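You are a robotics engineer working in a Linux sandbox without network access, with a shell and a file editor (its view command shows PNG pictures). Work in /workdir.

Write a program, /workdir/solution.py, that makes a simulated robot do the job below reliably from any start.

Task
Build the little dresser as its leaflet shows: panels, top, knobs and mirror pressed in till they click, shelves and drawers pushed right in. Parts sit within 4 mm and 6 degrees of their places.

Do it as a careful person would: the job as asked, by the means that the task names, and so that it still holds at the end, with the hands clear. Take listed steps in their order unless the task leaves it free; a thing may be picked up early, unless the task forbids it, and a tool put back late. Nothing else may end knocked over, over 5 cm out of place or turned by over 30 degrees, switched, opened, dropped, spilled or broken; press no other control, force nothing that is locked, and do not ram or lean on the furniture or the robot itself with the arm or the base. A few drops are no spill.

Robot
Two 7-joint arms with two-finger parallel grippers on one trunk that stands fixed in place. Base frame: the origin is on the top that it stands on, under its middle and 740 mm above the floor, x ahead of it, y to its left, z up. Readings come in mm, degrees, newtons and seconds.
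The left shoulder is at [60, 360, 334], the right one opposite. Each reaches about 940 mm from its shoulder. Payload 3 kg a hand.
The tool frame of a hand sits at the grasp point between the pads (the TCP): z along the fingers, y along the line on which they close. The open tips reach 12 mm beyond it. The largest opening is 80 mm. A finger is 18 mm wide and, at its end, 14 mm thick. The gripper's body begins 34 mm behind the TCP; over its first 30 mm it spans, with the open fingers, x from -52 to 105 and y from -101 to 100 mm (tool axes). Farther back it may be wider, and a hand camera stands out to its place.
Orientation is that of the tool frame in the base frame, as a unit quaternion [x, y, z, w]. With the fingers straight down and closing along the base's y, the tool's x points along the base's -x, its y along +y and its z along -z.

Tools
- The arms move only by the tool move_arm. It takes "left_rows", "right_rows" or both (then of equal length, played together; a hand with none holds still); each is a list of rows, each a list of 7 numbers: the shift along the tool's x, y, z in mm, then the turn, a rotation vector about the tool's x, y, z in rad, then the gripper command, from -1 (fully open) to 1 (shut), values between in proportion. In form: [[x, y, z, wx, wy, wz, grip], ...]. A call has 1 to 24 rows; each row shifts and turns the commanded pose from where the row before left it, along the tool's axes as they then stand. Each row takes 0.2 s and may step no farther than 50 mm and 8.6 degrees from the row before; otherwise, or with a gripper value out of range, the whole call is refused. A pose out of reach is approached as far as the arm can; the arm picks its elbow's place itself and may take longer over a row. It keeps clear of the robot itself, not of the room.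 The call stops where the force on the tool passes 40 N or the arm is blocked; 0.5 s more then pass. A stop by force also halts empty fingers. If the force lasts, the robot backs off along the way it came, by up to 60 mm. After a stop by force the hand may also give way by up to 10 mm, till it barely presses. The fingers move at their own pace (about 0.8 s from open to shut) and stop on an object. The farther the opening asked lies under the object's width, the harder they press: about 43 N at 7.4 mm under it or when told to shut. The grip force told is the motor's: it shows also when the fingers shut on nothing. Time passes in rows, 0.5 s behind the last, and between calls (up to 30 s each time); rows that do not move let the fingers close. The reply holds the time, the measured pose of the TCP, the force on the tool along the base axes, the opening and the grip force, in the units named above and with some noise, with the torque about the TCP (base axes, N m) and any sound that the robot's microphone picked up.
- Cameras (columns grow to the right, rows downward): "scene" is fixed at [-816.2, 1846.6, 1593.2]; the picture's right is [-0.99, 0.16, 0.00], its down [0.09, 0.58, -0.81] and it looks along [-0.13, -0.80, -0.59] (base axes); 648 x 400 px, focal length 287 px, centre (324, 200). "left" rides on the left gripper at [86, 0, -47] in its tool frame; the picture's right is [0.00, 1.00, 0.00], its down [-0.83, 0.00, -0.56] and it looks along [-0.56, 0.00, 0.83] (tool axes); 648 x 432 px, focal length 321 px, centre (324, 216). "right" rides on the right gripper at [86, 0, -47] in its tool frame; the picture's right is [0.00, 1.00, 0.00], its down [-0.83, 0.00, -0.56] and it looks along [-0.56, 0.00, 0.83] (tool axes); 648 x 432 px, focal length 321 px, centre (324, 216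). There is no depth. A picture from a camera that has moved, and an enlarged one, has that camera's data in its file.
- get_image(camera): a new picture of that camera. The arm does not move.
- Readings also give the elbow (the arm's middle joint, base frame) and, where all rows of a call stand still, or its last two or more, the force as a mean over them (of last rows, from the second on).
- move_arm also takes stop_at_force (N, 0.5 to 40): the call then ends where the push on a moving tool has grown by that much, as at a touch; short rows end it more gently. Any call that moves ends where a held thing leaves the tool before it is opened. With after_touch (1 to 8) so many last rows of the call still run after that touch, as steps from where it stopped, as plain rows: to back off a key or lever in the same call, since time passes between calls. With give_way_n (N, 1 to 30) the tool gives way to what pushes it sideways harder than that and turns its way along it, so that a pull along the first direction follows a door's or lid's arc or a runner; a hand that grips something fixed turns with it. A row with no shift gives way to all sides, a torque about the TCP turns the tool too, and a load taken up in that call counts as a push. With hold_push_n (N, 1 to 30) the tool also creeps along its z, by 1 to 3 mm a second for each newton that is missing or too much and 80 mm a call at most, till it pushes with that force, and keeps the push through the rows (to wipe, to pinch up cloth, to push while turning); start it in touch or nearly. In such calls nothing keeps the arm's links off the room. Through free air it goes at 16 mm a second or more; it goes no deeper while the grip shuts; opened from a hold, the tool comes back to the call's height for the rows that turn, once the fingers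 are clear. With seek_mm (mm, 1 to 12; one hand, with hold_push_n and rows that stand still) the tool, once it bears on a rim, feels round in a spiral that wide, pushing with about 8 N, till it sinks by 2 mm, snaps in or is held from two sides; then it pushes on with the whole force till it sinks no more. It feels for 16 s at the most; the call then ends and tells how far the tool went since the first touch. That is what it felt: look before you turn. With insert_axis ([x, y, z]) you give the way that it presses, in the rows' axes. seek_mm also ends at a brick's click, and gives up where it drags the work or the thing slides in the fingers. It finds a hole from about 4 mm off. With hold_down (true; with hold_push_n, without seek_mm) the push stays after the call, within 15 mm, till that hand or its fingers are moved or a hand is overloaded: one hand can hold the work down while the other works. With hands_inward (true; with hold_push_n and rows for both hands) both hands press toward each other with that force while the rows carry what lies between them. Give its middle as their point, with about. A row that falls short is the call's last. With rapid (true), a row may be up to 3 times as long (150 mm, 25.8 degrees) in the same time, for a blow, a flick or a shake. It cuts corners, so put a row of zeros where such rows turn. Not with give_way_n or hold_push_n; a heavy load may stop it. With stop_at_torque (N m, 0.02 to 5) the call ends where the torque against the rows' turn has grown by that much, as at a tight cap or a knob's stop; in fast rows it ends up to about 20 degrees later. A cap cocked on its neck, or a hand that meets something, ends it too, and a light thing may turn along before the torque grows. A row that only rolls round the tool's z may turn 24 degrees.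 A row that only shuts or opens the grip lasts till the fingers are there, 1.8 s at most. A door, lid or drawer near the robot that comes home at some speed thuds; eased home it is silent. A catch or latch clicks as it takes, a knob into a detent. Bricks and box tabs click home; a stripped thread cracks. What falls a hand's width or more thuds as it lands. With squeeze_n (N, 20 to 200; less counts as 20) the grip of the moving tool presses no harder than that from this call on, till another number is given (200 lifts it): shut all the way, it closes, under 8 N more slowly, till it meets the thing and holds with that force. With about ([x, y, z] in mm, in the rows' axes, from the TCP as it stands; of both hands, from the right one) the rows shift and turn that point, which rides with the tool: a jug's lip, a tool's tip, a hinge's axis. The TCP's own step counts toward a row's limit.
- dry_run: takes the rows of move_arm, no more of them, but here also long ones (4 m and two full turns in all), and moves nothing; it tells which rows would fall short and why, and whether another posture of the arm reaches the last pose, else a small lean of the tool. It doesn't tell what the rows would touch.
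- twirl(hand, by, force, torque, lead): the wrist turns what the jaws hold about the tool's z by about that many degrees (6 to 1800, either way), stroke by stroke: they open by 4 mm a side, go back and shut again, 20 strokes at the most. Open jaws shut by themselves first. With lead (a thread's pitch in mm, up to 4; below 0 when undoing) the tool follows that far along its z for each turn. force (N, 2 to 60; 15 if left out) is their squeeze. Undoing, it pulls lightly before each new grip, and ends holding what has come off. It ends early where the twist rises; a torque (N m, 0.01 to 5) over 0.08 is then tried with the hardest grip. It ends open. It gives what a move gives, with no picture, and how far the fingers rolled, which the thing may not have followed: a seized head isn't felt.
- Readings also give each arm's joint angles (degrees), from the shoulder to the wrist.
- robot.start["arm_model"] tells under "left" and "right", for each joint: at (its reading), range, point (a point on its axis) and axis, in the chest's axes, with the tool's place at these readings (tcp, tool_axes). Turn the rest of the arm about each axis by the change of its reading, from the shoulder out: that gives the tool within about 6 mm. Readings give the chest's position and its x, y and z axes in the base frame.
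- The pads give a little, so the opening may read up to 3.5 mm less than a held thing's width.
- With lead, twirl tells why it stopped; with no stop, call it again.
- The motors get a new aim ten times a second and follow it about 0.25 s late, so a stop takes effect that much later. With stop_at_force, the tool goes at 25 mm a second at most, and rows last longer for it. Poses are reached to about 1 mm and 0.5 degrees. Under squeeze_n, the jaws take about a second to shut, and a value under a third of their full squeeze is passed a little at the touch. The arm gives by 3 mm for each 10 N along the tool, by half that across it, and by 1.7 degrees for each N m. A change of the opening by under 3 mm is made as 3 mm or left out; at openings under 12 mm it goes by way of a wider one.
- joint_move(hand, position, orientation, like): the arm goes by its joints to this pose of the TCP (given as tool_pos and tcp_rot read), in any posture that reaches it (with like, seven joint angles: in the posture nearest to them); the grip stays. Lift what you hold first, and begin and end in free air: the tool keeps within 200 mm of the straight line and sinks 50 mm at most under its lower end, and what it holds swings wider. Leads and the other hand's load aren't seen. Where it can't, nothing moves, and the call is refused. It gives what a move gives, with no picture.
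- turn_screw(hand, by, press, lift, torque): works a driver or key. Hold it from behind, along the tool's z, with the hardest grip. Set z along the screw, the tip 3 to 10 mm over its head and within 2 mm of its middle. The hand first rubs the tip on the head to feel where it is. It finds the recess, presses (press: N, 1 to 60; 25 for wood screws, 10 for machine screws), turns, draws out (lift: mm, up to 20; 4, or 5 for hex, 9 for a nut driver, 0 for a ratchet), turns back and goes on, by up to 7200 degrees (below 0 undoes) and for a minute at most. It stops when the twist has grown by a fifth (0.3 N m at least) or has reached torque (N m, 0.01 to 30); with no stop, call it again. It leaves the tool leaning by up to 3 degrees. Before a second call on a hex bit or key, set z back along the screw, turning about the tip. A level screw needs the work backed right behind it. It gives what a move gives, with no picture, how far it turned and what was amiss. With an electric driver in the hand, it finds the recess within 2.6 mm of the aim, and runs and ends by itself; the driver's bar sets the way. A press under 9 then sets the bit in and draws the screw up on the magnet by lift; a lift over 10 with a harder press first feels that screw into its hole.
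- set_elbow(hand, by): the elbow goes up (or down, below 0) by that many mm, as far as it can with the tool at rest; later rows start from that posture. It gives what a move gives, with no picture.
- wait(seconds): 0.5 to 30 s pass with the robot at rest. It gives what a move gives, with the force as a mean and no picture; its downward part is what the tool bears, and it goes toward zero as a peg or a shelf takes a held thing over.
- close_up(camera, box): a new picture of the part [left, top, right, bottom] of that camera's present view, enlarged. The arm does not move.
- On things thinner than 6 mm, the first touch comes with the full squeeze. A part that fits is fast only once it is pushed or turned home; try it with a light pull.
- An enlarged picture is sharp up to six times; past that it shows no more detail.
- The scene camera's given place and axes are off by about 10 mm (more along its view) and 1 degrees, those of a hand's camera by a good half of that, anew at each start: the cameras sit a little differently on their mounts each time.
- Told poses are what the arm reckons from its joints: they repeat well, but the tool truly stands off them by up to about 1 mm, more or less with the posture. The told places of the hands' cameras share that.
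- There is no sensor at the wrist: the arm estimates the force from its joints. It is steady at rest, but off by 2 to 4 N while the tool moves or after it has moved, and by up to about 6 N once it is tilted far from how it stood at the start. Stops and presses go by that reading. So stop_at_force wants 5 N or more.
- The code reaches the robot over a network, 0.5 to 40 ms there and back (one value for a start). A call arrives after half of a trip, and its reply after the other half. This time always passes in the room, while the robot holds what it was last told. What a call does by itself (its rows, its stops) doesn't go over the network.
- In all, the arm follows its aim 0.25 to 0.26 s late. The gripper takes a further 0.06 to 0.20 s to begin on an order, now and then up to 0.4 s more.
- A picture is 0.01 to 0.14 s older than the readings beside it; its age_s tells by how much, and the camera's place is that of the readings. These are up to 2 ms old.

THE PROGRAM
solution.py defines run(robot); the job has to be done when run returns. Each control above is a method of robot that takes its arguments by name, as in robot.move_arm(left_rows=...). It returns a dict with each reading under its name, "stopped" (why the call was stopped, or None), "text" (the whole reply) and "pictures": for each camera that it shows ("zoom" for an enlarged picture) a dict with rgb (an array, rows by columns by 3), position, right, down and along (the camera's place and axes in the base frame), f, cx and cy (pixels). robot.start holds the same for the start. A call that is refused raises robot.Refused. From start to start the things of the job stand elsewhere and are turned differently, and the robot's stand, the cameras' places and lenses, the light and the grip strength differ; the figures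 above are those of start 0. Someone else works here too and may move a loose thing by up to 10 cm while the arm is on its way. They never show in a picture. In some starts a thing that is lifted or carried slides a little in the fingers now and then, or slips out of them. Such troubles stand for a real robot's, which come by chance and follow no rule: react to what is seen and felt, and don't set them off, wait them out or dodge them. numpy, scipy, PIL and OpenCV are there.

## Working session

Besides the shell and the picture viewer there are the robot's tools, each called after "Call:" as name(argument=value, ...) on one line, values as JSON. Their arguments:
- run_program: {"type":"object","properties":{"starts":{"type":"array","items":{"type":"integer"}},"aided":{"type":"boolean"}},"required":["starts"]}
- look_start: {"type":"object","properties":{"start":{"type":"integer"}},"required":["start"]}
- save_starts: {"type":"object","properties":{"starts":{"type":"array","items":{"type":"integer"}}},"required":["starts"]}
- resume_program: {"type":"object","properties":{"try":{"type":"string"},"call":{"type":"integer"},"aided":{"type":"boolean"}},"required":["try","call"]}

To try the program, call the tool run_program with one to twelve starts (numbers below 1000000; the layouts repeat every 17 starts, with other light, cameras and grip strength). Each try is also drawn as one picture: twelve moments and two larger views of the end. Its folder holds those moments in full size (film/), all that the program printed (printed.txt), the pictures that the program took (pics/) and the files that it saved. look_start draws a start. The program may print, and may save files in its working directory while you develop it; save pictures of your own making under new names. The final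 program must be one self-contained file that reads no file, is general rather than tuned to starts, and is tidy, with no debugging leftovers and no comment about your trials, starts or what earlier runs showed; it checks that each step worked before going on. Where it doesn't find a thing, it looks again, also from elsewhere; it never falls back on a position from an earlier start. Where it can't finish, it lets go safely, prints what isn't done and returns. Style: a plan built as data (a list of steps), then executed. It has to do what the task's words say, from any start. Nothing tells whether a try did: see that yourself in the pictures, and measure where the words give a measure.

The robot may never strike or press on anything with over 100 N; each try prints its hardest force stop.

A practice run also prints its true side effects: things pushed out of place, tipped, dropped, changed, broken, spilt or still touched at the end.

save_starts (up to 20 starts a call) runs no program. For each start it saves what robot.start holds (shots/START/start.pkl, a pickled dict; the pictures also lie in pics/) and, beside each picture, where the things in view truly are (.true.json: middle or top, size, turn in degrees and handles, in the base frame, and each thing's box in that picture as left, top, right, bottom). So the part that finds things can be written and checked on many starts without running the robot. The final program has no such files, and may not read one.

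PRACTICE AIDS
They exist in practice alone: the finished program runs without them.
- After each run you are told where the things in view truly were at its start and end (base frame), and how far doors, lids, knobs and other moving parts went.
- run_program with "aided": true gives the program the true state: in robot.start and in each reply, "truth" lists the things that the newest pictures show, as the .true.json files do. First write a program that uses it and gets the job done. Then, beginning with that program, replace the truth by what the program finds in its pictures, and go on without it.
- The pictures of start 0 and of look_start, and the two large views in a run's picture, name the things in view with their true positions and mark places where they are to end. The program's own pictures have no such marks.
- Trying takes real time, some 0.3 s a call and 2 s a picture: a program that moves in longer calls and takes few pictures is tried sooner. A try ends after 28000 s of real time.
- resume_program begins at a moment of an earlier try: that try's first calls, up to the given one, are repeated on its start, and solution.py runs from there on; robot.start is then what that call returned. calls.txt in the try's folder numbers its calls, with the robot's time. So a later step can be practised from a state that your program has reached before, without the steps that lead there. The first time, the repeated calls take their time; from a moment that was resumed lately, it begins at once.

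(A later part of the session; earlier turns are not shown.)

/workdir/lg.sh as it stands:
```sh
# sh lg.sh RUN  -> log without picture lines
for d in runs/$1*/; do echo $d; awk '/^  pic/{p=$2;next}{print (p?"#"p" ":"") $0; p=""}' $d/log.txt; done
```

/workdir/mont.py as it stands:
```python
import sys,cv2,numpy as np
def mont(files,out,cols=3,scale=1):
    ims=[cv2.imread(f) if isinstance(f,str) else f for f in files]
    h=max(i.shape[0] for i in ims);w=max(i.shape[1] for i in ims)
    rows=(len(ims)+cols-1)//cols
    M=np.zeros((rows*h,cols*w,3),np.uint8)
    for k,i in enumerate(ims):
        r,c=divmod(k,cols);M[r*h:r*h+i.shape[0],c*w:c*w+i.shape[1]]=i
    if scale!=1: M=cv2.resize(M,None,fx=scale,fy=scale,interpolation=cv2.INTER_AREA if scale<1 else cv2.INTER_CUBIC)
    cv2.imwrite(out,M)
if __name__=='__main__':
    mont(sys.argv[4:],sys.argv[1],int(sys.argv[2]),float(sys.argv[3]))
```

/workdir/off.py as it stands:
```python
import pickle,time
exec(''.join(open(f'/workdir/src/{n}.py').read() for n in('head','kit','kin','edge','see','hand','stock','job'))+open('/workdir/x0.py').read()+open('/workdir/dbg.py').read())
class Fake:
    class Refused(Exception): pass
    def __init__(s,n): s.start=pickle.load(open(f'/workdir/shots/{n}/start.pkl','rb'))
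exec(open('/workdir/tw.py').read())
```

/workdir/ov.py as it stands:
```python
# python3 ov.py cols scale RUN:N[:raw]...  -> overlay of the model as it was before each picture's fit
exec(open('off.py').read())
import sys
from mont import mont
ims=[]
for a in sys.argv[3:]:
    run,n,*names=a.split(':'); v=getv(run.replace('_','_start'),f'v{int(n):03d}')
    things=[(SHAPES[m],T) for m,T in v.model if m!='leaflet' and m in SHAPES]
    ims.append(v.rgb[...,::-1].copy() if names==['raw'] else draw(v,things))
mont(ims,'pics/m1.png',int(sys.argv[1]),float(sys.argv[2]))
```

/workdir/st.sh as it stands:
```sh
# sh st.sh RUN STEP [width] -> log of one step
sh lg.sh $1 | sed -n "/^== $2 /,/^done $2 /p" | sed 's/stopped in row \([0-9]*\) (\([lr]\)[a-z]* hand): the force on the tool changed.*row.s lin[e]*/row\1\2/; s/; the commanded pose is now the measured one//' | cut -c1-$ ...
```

Call:
run_program(starts=[50,51,52,53,54,55,56,57,58,59])

```text
start 50: the program ran to its end; ended at 1271 s after 1067 calls; force stops 0; side effects: none; picture: runs/070_start50/film.png
truly, at the start (base frame, mm): dresser plinth middle [398.0, 364.0, 9.0], turned 48.0 degrees; slide-in shelf middle [520.0, 578.0, 49.0], turned 9.0 degrees; slide-in shelf middle [527.0, 538.0, 49.0], turned 9.0 degrees; little drawer middle [196.0, 232.0, 19.0], turned -145.0 degrees; little drawer middle [354.0, 188.0, 19.0], turned 177.0 degrees; little drawer middle [230.0, 47.0, 19.0], turned 161.0 degrees; back panel middle [500.0, 700.0, 80.0], turned 9.0 degrees; side panel middle [507.0, 659.0, 80.0], turned -81.0 degrees; side panel middle [514.0, 619.0, 80.0], turned -81.0 degrees; dresser top middle [219.0, 574.0, 14.0], turned -9.0 degrees; drawer knob middle [481.0, 5.0, 8.0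], turned -87.0 degrees; round mirror middle [534.0, 497.0, 57.0], turned 9.0 degrees; knob block middle [420.0, 60.0, 9.0], turned -90.0 degrees; dresser leaflet middle [627.0, 229.0, 133.0], turned -87.0 degrees; white corner tray middle [469.0, -140.0, 15.0], turned -90.0 degrees; panel block middle [517.0, 599.0, 10.0], turned -81.0 degrees
truly, at the end (base frame, mm): dresser plinth middle [440.0, 374.0, 9.0], turned 179.0 degrees; little drawer middle [441.0, 382.0, 121.0], turned 179.0 degrees; little drawer middle [440.0, 382.0, 79.0], turned 179.0 degrees; little drawer middle [441.0, 382.0, 37.0], turned 179.0 degrees; back panel middle [439.0, 330.0, 79.0], turned 179.0 degrees; side panel middle [381.0, 378.0, 79.0], turned -1.0 degrees; dresser top middle [440.0, 374.0, 154.0], turned 179.0 degrees; round mirror middle [440.0, 350.0, 206.0], turned -1.0 degrees
press knob 2 in: the knob has slid in the fingers

start 51: the program ran to its end; ended at 1105 s after 934 calls; force stops 0; side effects: none; picture: runs/070_start51/film.png
truly, at the start (base frame, mm): dresser plinth middle [429.0, 23.0, 9.0], turned 161.0 degrees; slide-in shelf middle [532.0, 281.0, 49.0], turned 1.0 degrees; slide-in shelf middle [533.0, 240.0, 49.0], turned 1.0 degrees; little drawer middle [414.0, -116.0, 19.0], turned -180.0 degrees; little drawer middle [226.0, -234.0, 19.0], turned -146.0 degrees; back panel middle [531.0, 404.0, 80.0], turned 1.0 degrees; side panel middle [531.0, 363.0, 80.0], turned -89.0 degrees; side panel middle [532.0, 322.0, 80.0], turned -89.0 degrees; dresser top middle [257.0, 295.0, 14.0], turned 28.0 degrees; round mirror middle [534.0, 199.0, 57.0], turned 1.0 degrees; dresser leaflet middle [646.0, -58.0, 133.0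], turned -90.0 degrees; panel block middle [532.0, 302.0, 10.0], turned -89.0 degrees; white corner tray middle [469.0, -440.0, 15.0], turned -90.0 degrees; dish divider middle [265.0, 495.0, 35.0], turned -180.0 degrees; dish divider middle [265.0, 535.0, 35.0], turned -180.0 degrees
truly, at the end (base frame, mm): dresser plinth middle [356.0, 119.0, 9.0], turned 89.0 degrees; little drawer middle [364.0, 119.0, 79.0], turned 89.0 degrees; little drawer middle [364.0, 120.0, 37.0], turned 89.0 degrees; little drawer middle [364.0, 119.0, 121.0], turned 89.0 degrees; back panel middle [312.0, 120.0, 79.0], turned -91.0 degrees; side panel middle [360.0, 178.0, 79.0], turned 89.0 degrees; side panel middle [358.0, 60.0, 79.0], turned 89.0 degrees; dresser top middle [356.0, 119.0, 154.0], turned 89.0 degrees; drawer knob middle [411.0, 119.0, 79.0], turned -91.0 degrees; drawer knob middle [411.0, 119.0, 37.0], turned -91.0 degrees; round mirror middle [332.0, 119.0, 206.0], turned -91.0 degrees
press knob 1 in: the knob is not where it was

start 52: the program ran to its end; ended at 1060 s after 901 calls; force stops 0; side effects: none; picture: runs/070_start52/film.png
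truly, at the start (base frame, mm): dresser plinth middle [408.0, 26.0, 9.0], turned -28.0 degrees; slide-in shelf middle [530.0, 276.0, 49.0], turned -13.0 degrees; slide-in shelf middle [520.0, 236.0, 49.0], turned -13.0 degrees; little drawer middle [226.0, -45.0, 19.0], turned 151.0 degrees; little drawer middle [216.0, -212.0, 19.0], turned 163.0 degrees; back panel middle [559.0, 395.0, 80.0], turned -13.0 degrees; side panel middle [549.0, 355.0, 80.0], turned -103.0 degrees; side panel middle [539.0, 316.0, 80.0], turned -103.0 degrees; dresser top middle [362.0, 309.0, 14.0], turned 87.0 degrees; drawer knob middle [523.0, -260.0, 8.0], turned 110.0 degrees; round mirror middle [511.0, 196.0, 57.0], turned -13.0 degrees; dresser leaflet middle [644.0, -65.0, 133.0], turned -90.0 degrees; panel block middle [535.0, 296.0, 10.0], turned -103.0 degrees; knob block middle [426.0, -241.0, 9.0], turned -89.0 degrees; white corner tray middle [469.0, -440.0, 15.0], turned -90.0 degrees; dish divider middle [265.0, 495.0, 35.0], turned -180.0 degrees
truly, at the end (base frame, mm): dresser plinth middle [417.0, 79.0, 9.0], turned 149.0 degrees; little drawer middle [421.0, 85.0, 121.0], turned 149.0 degrees; little drawer middle [421.0, 85.0, 79.0], turned 149.0 degrees; little drawer middle [420.0, 86.0, 37.0], turned 149.0 degrees; side panel middle [368.0, 112.0, 79.0], turned -31.0 degrees; dresser top middle [417.0, 79.0, 154.0], turned 149.0 degrees; round mirror middle [404.0, 59.0, 206.0], turned -31.0 degrees

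start 53: the program ran to its end; ended at 1180 s after 1006 calls; force stops 0; side effects: none; picture: runs/070_start53/film.png
truly, at the start (base frame, mm): dresser plinth middle [301.0, 79.0, 9.0], turned 1.0 degrees; slide-in shelf middle [512.0, 288.0, 49.0], turned 19.0 degrees; slide-in shelf middle [526.0, 250.0, 49.0], turned 19.0 degrees; little drawer middle [430.0, -75.0, 19.0], turned 177.0 degrees; little drawer middle [237.0, -247.0, 19.0], turned 170.0 degrees; back panel middle [471.0, 404.0, 80.0], turned 19.0 degrees; side panel middle [485.0, 366.0, 80.0], turned -71.0 degrees; side panel middle [499.0, 327.0, 80.0], turned -71.0 degrees; dresser top middle [302.0, 274.0, 14.0], turned 79.0 degrees; drawer knob middle [468.0, -234.0, 8.0], turned 145.0 degrees; round mirror middle [539.0, 211.0, 57.0], turned 19.0 degrees; panel block middle [505.0, 308.0, 10.0], turned -71.0 degrees; dresser leaflet middle [620.0, -88.0, 133.0], turned -91.0 degrees; knob block middle [422.0, -205.0, 9.0], turned -83.0 degrees; dish divider middle [265.0, 495.0, 35.0], turned -180.0 degrees; dish divider middle [265.0, 535.0, 35.0], turned -180.0 degrees
truly, at the end (base frame, mm): dresser plinth middle [307.0, 100.0, 9.0], turned 90.0 degrees; slide-in shelf middle [337.0, 100.0, 100.0], turned 89.0 degrees; little drawer middle [317.0, 100.0, 37.0], turned 90.0 degrees; little drawer middle [479.0, 32.0, 17.0], turned 89.0 degrees; little drawer middle [345.0, 100.0, 79.0], turned 90.0 degrees; back panel middle [263.0, 100.0, 79.0], turned -90.0 degrees; side panel middle [310.0, 159.0, 79.0], turned -90.0 degrees; side panel middle [310.0, 41.0, 79.0], turned -90.0 degrees; dresser top middle [307.0, 100.0, 154.0], turned 90.0 degrees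; drawer knob middle [393.0, 99.0, 79.0], turned -91.0 degrees; drawer knob middle [432.0, 33.0, 19.0], turned -96.0 degrees; round mirror middle [283.0, 100.0, 206.0], turned 90.0 degrees
press knob 3 in: no grip gets the knob to its place
stand the dresser up: the right hand did not get where it should
stand the dresser up: the plinth has shifted

start 54: the program ran to its end; ended at 1327 s after 1136 calls; force stops 0; side effects: none; picture: runs/070_start54/film.png
truly, at the start (base frame, mm): dresser plinth middle [233.0, 89.0, 9.0], turned -98.0 degrees; slide-in shelf middle [446.0, 232.0, 49.0], turned -4.0 degrees; slide-in shelf middle [443.0, 191.0, 49.0], turned -4.0 degrees; little drawer middle [200.0, -77.0, 19.0], turned -175.0 degrees; little drawer middle [442.0, -46.0, 19.0], turned 166.0 degrees; little drawer middle [210.0, -226.0, 19.0], turned -152.0 degrees; back panel middle [455.0, 355.0, 80.0], turned -4.0 degrees; side panel middle [452.0, 314.0, 80.0], turned -94.0 degrees; side panel middle [449.0, 273.0, 80.0], turned -94.0 degrees; dresser top middle [278.0, 278.0, 14.0], turned -78.0 degrees; round mirror middle [440.0, 150.0, 57.0], turned -4.0 degrees; dresser leaflet middle [641.0, -52.0, 133.0], turned -89.0 degrees; panel block middle [447.0, 252.0, 10.0], turned -94.0 degrees; dish divider middle [265.0, 495.0, 35.0], turned -180.0 degrees; dish divider middle [265.0, 535.0, 35.0], turned -180.0 degrees; knob block middle [430.0, -230.0, 9.0], turned -90.0 degrees
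truly, at the end (base frame, mm): dresser plinth middle [334.0, 64.0, 9.0], turned 75.0 degrees; little drawer middle [342.0, 62.0, 121.0], turned 75.0 degrees; little drawer middle [342.0, 63.0, 79.0], turned 75.0 degrees; little drawer middle [342.0, 63.0, 37.0], turned 75.0 degrees; back panel middle [292.0, 76.0, 79.0], turned 74.0 degrees; side panel middle [321.0, 7.0, 79.0], turned 75.0 degrees; dresser top middle [334.0, 64.0, 154.0], turned 74.0 degrees; drawer knob middle [388.0, 50.0, 37.0], turned -105.0 degrees; drawer knob middle [388.0, 50.0, 121.0], turned 75.0 degrees; drawer knob middle [388.0, 50.0, 79.0], turned -106.0 degrees; round mirror middle [311.0, 71.0, 206.0], turned 75.0 degrees
press the left side in: the right hand did not get where it should
press the left side in: the side is not where it was
press the right side in: no grip gets the side to its place
stand the dresser where there is room: there is no room to lay the dresser down
push drawer 1 in: the drawer is not where it was

start 55: the program ran to its end; ended at 2247 s after 1600 calls; force stops 0; side effects: none; picture: runs/070_start55/film.png
truly, at the start (base frame, mm): dresser plinth middle [341.0, 462.0, 9.0], turned 151.0 degrees; slide-in shelf middle [497.0, 671.0, 49.0], turned -8.0 degrees; slide-in shelf middle [492.0, 630.0, 49.0], turned -8.0 degrees; little drawer middle [236.0, 303.0, 19.0], turned 180.0 degrees; little drawer middle [444.0, 301.0, 19.0], turned 179.0 degrees; little drawer middle [284.0, 149.0, 19.0], turned -179.0 degrees; back panel middle [514.0, 793.0, 80.0], turned -8.0 degrees; side panel middle [508.0, 752.0, 80.0], turned -98.0 degrees; side panel middle [503.0, 712.0, 80.0], turned -98.0 degrees; dresser top middle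 [182.0, 661.0, 14.0], turned -104.0 degrees; drawer knob middle [512.0, 86.0, 8.0], turned 35.0 degrees; round mirror middle [486.0, 590.0, 57.0], turned -8.0 degrees; bearing ball middle [10.0, 870.0, 16.0], turned 90.0 degrees; brush cup middle [80.0, 907.0, 23.0], turned -90.0 degrees; brush cup middle [155.0, 907.0, 23.0], turned -90.0 degrees; bearing ball middle [10.0, 914.0, 16.0], turned 90.0 degrees
truly, at the end (base frame, mm): dresser plinth middle [323.0, 761.0, 54.0], turned 90.0 degrees; slide-in shelf middle [274.0, 761.0, 57.0], turned 90.0 degrees; slide-in shelf middle [232.0, 761.0, 57.0], turned 90.0 degrees; little drawer middle [254.0, 762.0, 62.0], turned 90.0 degrees; little drawer middle [211.0, 761.0, 62.0], turned 90.0 degrees; little drawer middle [296.0, 762.0, 62.0], turned 90.0 degrees; back panel middle [254.0, 761.0, 10.0], turned 90.0 degrees; side panel middle [254.0, 820.0, 57.0], turned 90.0 degrees; side panel middle [253.0, 702.0, 57.0], turned -90.0 degrees; dresser top middle [178.0, 762.0, 54.0], turned 90.0 degrees; drawer knob middle [296.0, 762.0, 109.0], turned -16.0 degrees; drawer knob middle [254.0, 762.0, 109.0], turned 108.0 degrees; round mirror middle [486.0, 590.0, 57.0], turned -8.0 degrees
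press the top on: the plinth is not where it was
press the top on: the plinth is not where it was
press the top on: the plinth is nowhere to be seen
push drawer 1 in: the left arm was stopped on its way
push drawer 1 in: the drawer is not where it was
push drawer 2 in: the left arm was stopped on its way
push drawer 2 in: the drawer is not where it was
press knob 2 in: the knob has slid in the fingers
press knob 2 in: the left arm was stopped on its way
press knob 2 in: the knob is not where it was
press knob 2 in: the knob is nowhere to be seen
press knob 2 in: the knob is nowhere to be seen
press knob 3 in: no grip gets the knob to its place
press knob 3 in: no grip gets the knob to its place
press knob 3 in: no grip gets the knob to its place
press knob 3 in: no grip gets the knob to its place
FAILED 14

start 56: the program ran to its end; ended at 1011 s after 795 calls; force stops 0; side effects: none; picture: runs/070_start56/film.png
truly, at the start (base frame, mm): dresser plinth middle [319.0, 146.0, 9.0], turned -29.0 degrees; slide-in shelf middle [460.0, 395.0, 49.0], turned 29.0 degrees; slide-in shelf middle [480.0, 359.0, 49.0], turned 29.0 degrees; little drawer middle [423.0, 1.0, 19.0], turned -176.0 degrees; little drawer middle [256.0, -136.0, 19.0], turned -179.0 degrees; back panel middle [401.0, 503.0, 80.0], turned 29.0 degrees; side panel middle [421.0, 467.0, 80.0], turned -61.0 degrees; side panel middle [440.0, 431.0, 80.0], turned -61.0 degrees; dresser top middle [233.0, 455.0, 14.0], turned 167.0 degrees; drawer knob middle [480.0, -130.0, 20.0], turned -90.0 degrees; round mirror middle [499.0, 323.0, 57.0], turned 29.0 degrees; dresser leaflet middle [622.0, 15.0, 133.0], turned -88.0 degrees; panel block middle [450.0, 413.0, 10.0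], turned -61.0 degrees; dish divider middle [265.0, 595.0, 35.0], turned -180.0 degrees; dish divider middle [265.0, 635.0, 35.0], turned -180.0 degrees; knob block middle [430.0, -130.0, 9.0], turned -90.0 degrees
truly, at the end (base frame, mm): dresser plinth middle [385.0, 141.0, 54.0], turned 90.0 degrees; slide-in shelf middle [293.0, 140.0, 57.0], turned 90.0 degrees; slide-in shelf middle [335.0, 141.0, 57.0], turned 90.0 degrees; little drawer middle [313.0, 141.0, 62.0], turned 91.0 degrees; little drawer middle [454.0, 177.0, 19.0], turned -88.0 degrees; little drawer middle [356.0, 141.0, 62.0], turned 90.0 degrees; back panel middle [315.0, 141.0, 10.0], turned 90.0 degrees; side panel middle [315.0, 200.0, 57.0], turned -90.0 degrees; side panel middle [315.0, 82.0, 57.0], turned -90.0 degrees; dresser top middle [239.0, 140.0, 54.0], turned 90.0 degrees; drawer knob middle [379.0, -187.0, 8.0], turned 53.0 degrees; drawer knob middle [422.0, -98.0, 8.0], turned 4.0 degrees; drawer knob middle [480.0, -130.0, 20.0], turned -90.0 degrees; round mirror middle [499.0, 323.0, 57.0], turned 29.0 degrees
stand the dresser where there is room: the right hand did not get where it should
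stand the dresser where there is room: the plinth is not where it was
push drawer 2 in: the right arm was stopped on its way
push drawer 2 in: the drawer is not where it was
push drawer 3 in: no grip gets the drawer to its place
push drawer 3 in: no grip gets the drawer to its place
push drawer 3 in: no grip gets the drawer to its place
push drawer 3 in: no grip gets the drawer to its place
FAILED 11

start 57: the program ran to its end; ended at 1603 s after 1342 calls; force stops 0; side effects: none; picture: runs/070_start57/film.png
truly, at the start (base frame, mm): dresser plinth middle [295.0, 139.0, 9.0], turned -120.0 degrees; slide-in shelf middle [495.0, 375.0, 49.0], turned -1.0 degrees; slide-in shelf middle [494.0, 334.0, 49.0], turned -1.0 degrees; little drawer middle [250.0, -19.0, 19.0], turned 177.0 degrees; little drawer middle [425.0, -14.0, 19.0], turned -180.0 degrees; little drawer middle [256.0, -163.0, 19.0], turned 174.0 degrees; back panel middle [497.0, 498.0, 80.0], turned -1.0 degrees; side panel middle [497.0, 457.0, 80.0], turned -91.0 degrees; side panel middle [496.0, 416.0, 80.0], turned -91.0 degrees; dresser top middle [265.0, 412.0, 14.0], turned 26.0 degrees; drawer knob middle [462.0, -166.0, 20.0], turned -126.0 degrees; round mirror middle [494.0, 293.0, 57.0], turned -1.0 degrees; dresser leaflet middle [626.0, 31.0, 133.0], turned -90.0 degrees; panel block middle [495.0, 396.0, 10.0], turned -91.0 degrees; knob block middle [421.0, -137.0, 9.0], turned -126.0 degrees; dish divider middle [265.0, 595.0, 35.0], turned -180.0 degrees
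truly, at the end (base frame, mm): dresser plinth middle [424.0, 120.0, 54.0], turned 90.0 degrees; slide-in shelf middle [375.0, 119.0, 57.0], turned -90.0 degrees; slide-in shelf middle [332.0, 119.0, 57.0], turned -90.0 degrees; little drawer middle [312.0, 119.0, 62.0], turned 90.0 degrees; little drawer middle [354.0, 120.0, 62.0], turned 90.0 degrees; little drawer middle [395.0, 121.0, 62.0], turned 89.0 degrees; side panel middle [354.0, 61.0, 57.0], turned 90.0 degrees; side panel middle [354.0, 179.0, 57.0], turned 90.0 degrees; dresser top middle [279.0, 119.0, 54.0], turned 90.0 degrees; drawer knob middle [354.0, 120.0, 109.0], turned 130.0 degrees; drawer knob middle [395.0, 121.0, 109.0], turned 98.0 degrees; round mirror middle [493.0, 293.0, 57.0], turned -1.0 degrees
find the kit: a knob is nowhere to be seen
find the kit: a knob is nowhere to be seen
press the top on: the right arm was stopped on its way
press the top on: the top is not where it was
push drawer 1 in: the left hand did not get where it should
push drawer 1 in: the drawer is not where it was
press knob 1 in: the knob block has shifted
press knob 1 in: the knob is not where it was
press knob 2 in: the knob is not where it was
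press knob 2 in: the knob is not where it was
press knob 3 in: no grip gets the knob to its place
press knob 3 in: no grip gets the knob to its place
press knob 3 in: no grip gets the knob to its place
press knob 3 in: no grip gets the knob to its place
FAILED 14

start 58: the program ran to its end; ended at 1191 s after 1011 calls; force stops 0; side effects: none; picture: runs/070_start58/film.png
truly, at the start (base frame, mm): dresser plinth middle [238.0, 113.0, 9.0], turned 44.0 degrees; slide-in shelf middle [441.0, 237.0, 49.0], turned -3.0 degrees; slide-in shelf middle [439.0, 196.0, 49.0], turned -3.0 degrees; little drawer middle [200.0, -88.0, 19.0], turned 155.0 degrees; little drawer middle [420.0, -116.0, 19.0], turned -178.0 degrees; little drawer middle [228.0, -253.0, 19.0], turned 167.0 degrees; back panel middle [447.0, 360.0, 80.0], turned -3.0 degrees; side panel middle [445.0, 319.0, 80.0], turned -93.0 degrees; side panel middle [443.0, 278.0, 80.0], turned -93.0 degrees; dresser top middle [233.0, 328.0, 14.0], turned -71.0 degrees; round mirror middle [438.0, 155.0, 57.0], turned -3.0 degrees; dresser leaflet middle [646.0, -77.0, 133.0], turned -91.0 degrees; panel block middle [442.0, 257.0, 10.0], turned -93.0 degrees; knob block middle [446.0, -243.0, 9.0], turned -92.0 degrees; dish divider middle [265.0, 495.0, 35.0], turned -180.0 degrees; dish divider middle [265.0, 535.0, 35.0], turned -180.0 degrees
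truly, at the end (base frame, mm): dresser plinth middle [400.0, 21.0, 9.0], turned 90.0 degrees; back panel middle [356.0, 21.0, 79.0], turned -90.0 degrees; side panel middle [403.0, -38.0, 79.0], turned 90.0 degrees; dresser top middle [400.0, 21.0, 154.0], turned 90.0 degrees; drawer knob middle [457.0, 22.0, 121.0], turned 91.0 degrees; round mirror middle [376.0, 21.0, 206.0], turned -90.0 degrees
press the top on: the right arm does not get there
press the mirror in: no grip gets the mirror to its place

start 59: the program ran to its end; ended at 1034 s after 652 calls; force stops 0; side effects: none; picture: runs/070_start59/film.png
truly, at the start (base frame, mm): dresser plinth middle [373.0, 94.0, 9.0], turned 28.0 degrees; slide-in shelf middle [465.0, 300.0, 49.0], turned 15.0 degrees; slide-in shelf middle [476.0, 260.0, 49.0], turned 15.0 degrees; little drawer middle [436.0, -121.0, 19.0], turned 177.0 degrees; little drawer middle [229.0, -240.0, 19.0], turned -157.0 degrees; back panel middle [434.0, 419.0, 80.0], turned 15.0 degrees; side panel middle [445.0, 379.0, 80.0], turned -75.0 degrees; side panel middle [455.0, 340.0, 80.0], turned -75.0 degrees; dresser top middle [262.0, 284.0, 14.0], turned -22.0 degrees; drawer knob middle [408.0, -192.0, 8.0], turned 178.0 degrees; drawer knob middle [475.0, -296.0, 8.0], turned 108.0 degrees; round mirror middle [486.0, 221.0, 57.0], turned 15.0 degrees; dresser leaflet middle [628.0, -66.0, 133.0], turned -89.0 degrees; panel block middle [460.0, 320.0, 10.0], turned -75.0 degrees; knob block middle [430.0, -230.0, 9.0], turned -90.0 degrees; dish divider middle [265.0, 495.0, 35.0], turned -180.0 degrees
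truly, at the end (base frame, mm): dresser plinth middle [339.0, 163.0, 54.0], turned 28.0 degrees; slide-in shelf middle [465.0, 300.0, 49.0], turned 15.0 degrees; slide-in shelf middle [476.0, 260.0, 49.0], turned 15.0 degrees; little drawer middle [264.0, -89.0, 19.0], turned 149.0 degrees; little drawer middle [436.0, -121.0, 19.0], turned 177.0 degrees; little drawer middle [229.0, -240.0, 19.0], turned -157.0 degrees; back panel middle [306.0, 224.0, 10.0], turned 28.0 degrees; side panel middle [358.0, 252.0, 57.0], turned 28.0 degrees; side panel middle [254.0, 196.0, 57.0], turned -152.0 degrees; dresser top middle [270.0, 291.0, 54.0], turned 28.0 degrees; drawer knob middle [382.0, -291.0, 8.0], turned -76.0 degrees; drawer knob middle [408.0, -192.0, 8.0], turned 178.0 degrees; drawer knob middle [475.0, -296.0, 8.0], turned 108.0 degrees; round mirror middle [486.0, 221.0, 57.0], turned 15.0 degrees
stand the dresser where there is room: the right hand did not get where it should
stand the dresser where there is room: the plinth is not where it was
stand the dresser where there is room: the plinth is nowhere to be seen
stand the dresser where there is room: the plinth is nowhere to be seen
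stand the dresser where there is room: the plinth is nowhere to be seen
stand the dresser where there is room: the plinth is nowhere to be seen
FAILED 5
```

```bash
cd /workdir && sh st.sh 070_start53 16 260 | grep -v '^  pic' | head -12; sh st.sh 070_start59 5 170 | grep -v '^  pic' | head -14; python3 ov.py 3 0.7 070_59:$(grep -B200 -m1 '^again' runs/070_start59/log.txt | grep '^  pic' | tail -4 | head -1 | awk '{print $2}'):raw 070_59:$(grep -B200 -m1 '^again' runs/070_start59/log.txt | grep '^  pic' | tail -1 | awk '{print $2}'):raw 070_53:$(sh st.sh 070_start53 16 | grep -o '^#[0-9]*' | tail -1 | tr -d '#')
```

```text
== 16 stand the dresser up
#107 measure plinth 0.84 [-0.7 0.3 -0.3 -0.0 0.0 -0.1]
grip plinth right 45.70 [-0.3 0.2 -0.3 0.1 -0.2 -0.2]
  STOP 1121.30 stopped in row 15 (right hand): the force on the tool changed by as much as was asked; the commanded pose now lies on the row's li 22 [21.2 29.2 31.6 109.9 21.1 76.2 -138.0] [312.2 100.8 176.8 165.1 0.7 -70.8] [-1.9 0.6 -5.8]
TROUBLE the right hand did not get where it should
#109 in hand plinth 0.54 [-5.0 0.0 -4.5 0.0 -21.0 -0.0]
tipped [-0.6 -0.1 -6.0]
#110 measure plinth 0.37 [4.4 0.0 0.2 0.0 0.0 -0.7]
measure plinth 0.51 [20.6 0.1 0.2 -0.0 -0.0 -0.7]
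TROUBLE the plinth has shifted
done 16 True clock 1135.40 cpu 4.52
== 5 stand the dresser where there is room
carry plinth right 7.44 [-0.0 24.0 168.0 -127.3 127.3 0.0] [420.0 80.0 0.0 0.0 0.0 90.0]
#42 measure plinth 0.77 [-0.1 0.4 0.0 -0.0 -0.0 -0.0]
grip plinth right 45.90 [0.3 0.3 -0.3 -0.2 -0.2 0.1]
  STOP 313.60 stopped in row 2 (right hand): the held thing left the tool None [65.4 9.1 -8.2 121.6 2.3 49.6 -62.3] [362.5 115.7 238.6 154.3 -92.3 -0.7] [0.3 0.0 -0.5]
TROUBLE the right hand did not get where it should
LOST plinth 14.60 ['heard: snap', 'heard: snap']
TROUBLE the plinth is not where it was
#46 again plinth [281.1 269.3 0.0] 4 0.32 -128.39 [313.5 226.4 160.1 154.1 -92.1 5.3]
#52 again plinth [269.9 311.3 0.0] 4 0.30 -145.89 [311.0 213.2 171.4 -169.9 -42.8 4.5]
#56 again plinth [301.7 232.5 0.0] 4 0.32 -192.88 [348.1 157.3 78.3 -90.0 54.2 89.6]
#60 again plinth [-18.2 -10.8 0.0] 3 0.32 -8.94 [83.4 -78.8 386.9 -22.0 -147.9 -50.4]
#61 TROUBLE the plinth is nowhere to be seen
#65 again plinth [281.1 268.5 0.0] 4 0.29 -147.96 [300.5 218.8 171.1 -171.3 -43.0 1.7]
```

View /workdir/pics/m1.png

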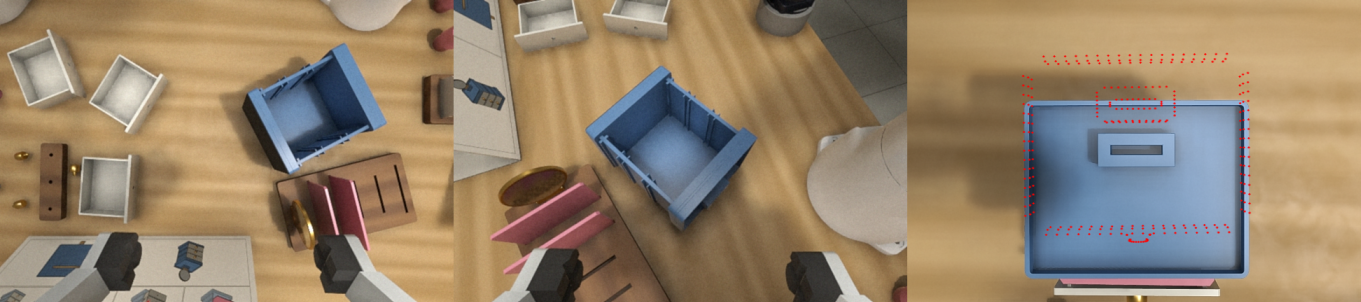

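```bash
cd /workdir && wc -l src/* && cat cfg.json && cat mk.sh final.sh && ls runs | tail -15
```

```text
   148 src/edge.py
   323 src/hand.py
    92 src/head.py
   939 src/job.py
   199 src/kin.py
   146 src/kit.py
    10 src/main.py
   171 src/see.py
   288 src/stock.py
  2316 total
{"last":99}
cat src/head.py src/kit.py src/kin.py src/edge.py src/see.py src/hand.py src/stock.py $(ls src/job.py 2>/dev/null) x0.py e1.py > solution.py; python3 -c "import ast;ast.parse(open(\"solution.py\").read())"
# builds the final program from src/, without the log lines
cat src/head.py src/kit.py src/kin.py src/edge.py src/see.py src/hand.py src/stock.py src/job.py src/main.py | grep -v '^ *log(' > solution.py
python3 -c "import ast;ast.parse(open('solution.py').read())"; grep -n 'log(' solution.py | grep -v np.log; wc -l solution.py
065_start4
066_start7
067_start7
068_start7
069_start7
070_start50
070_start51
070_start52
070_start53
070_start54
070_start55
070_start56
070_start57
070_start58
070_start59
```

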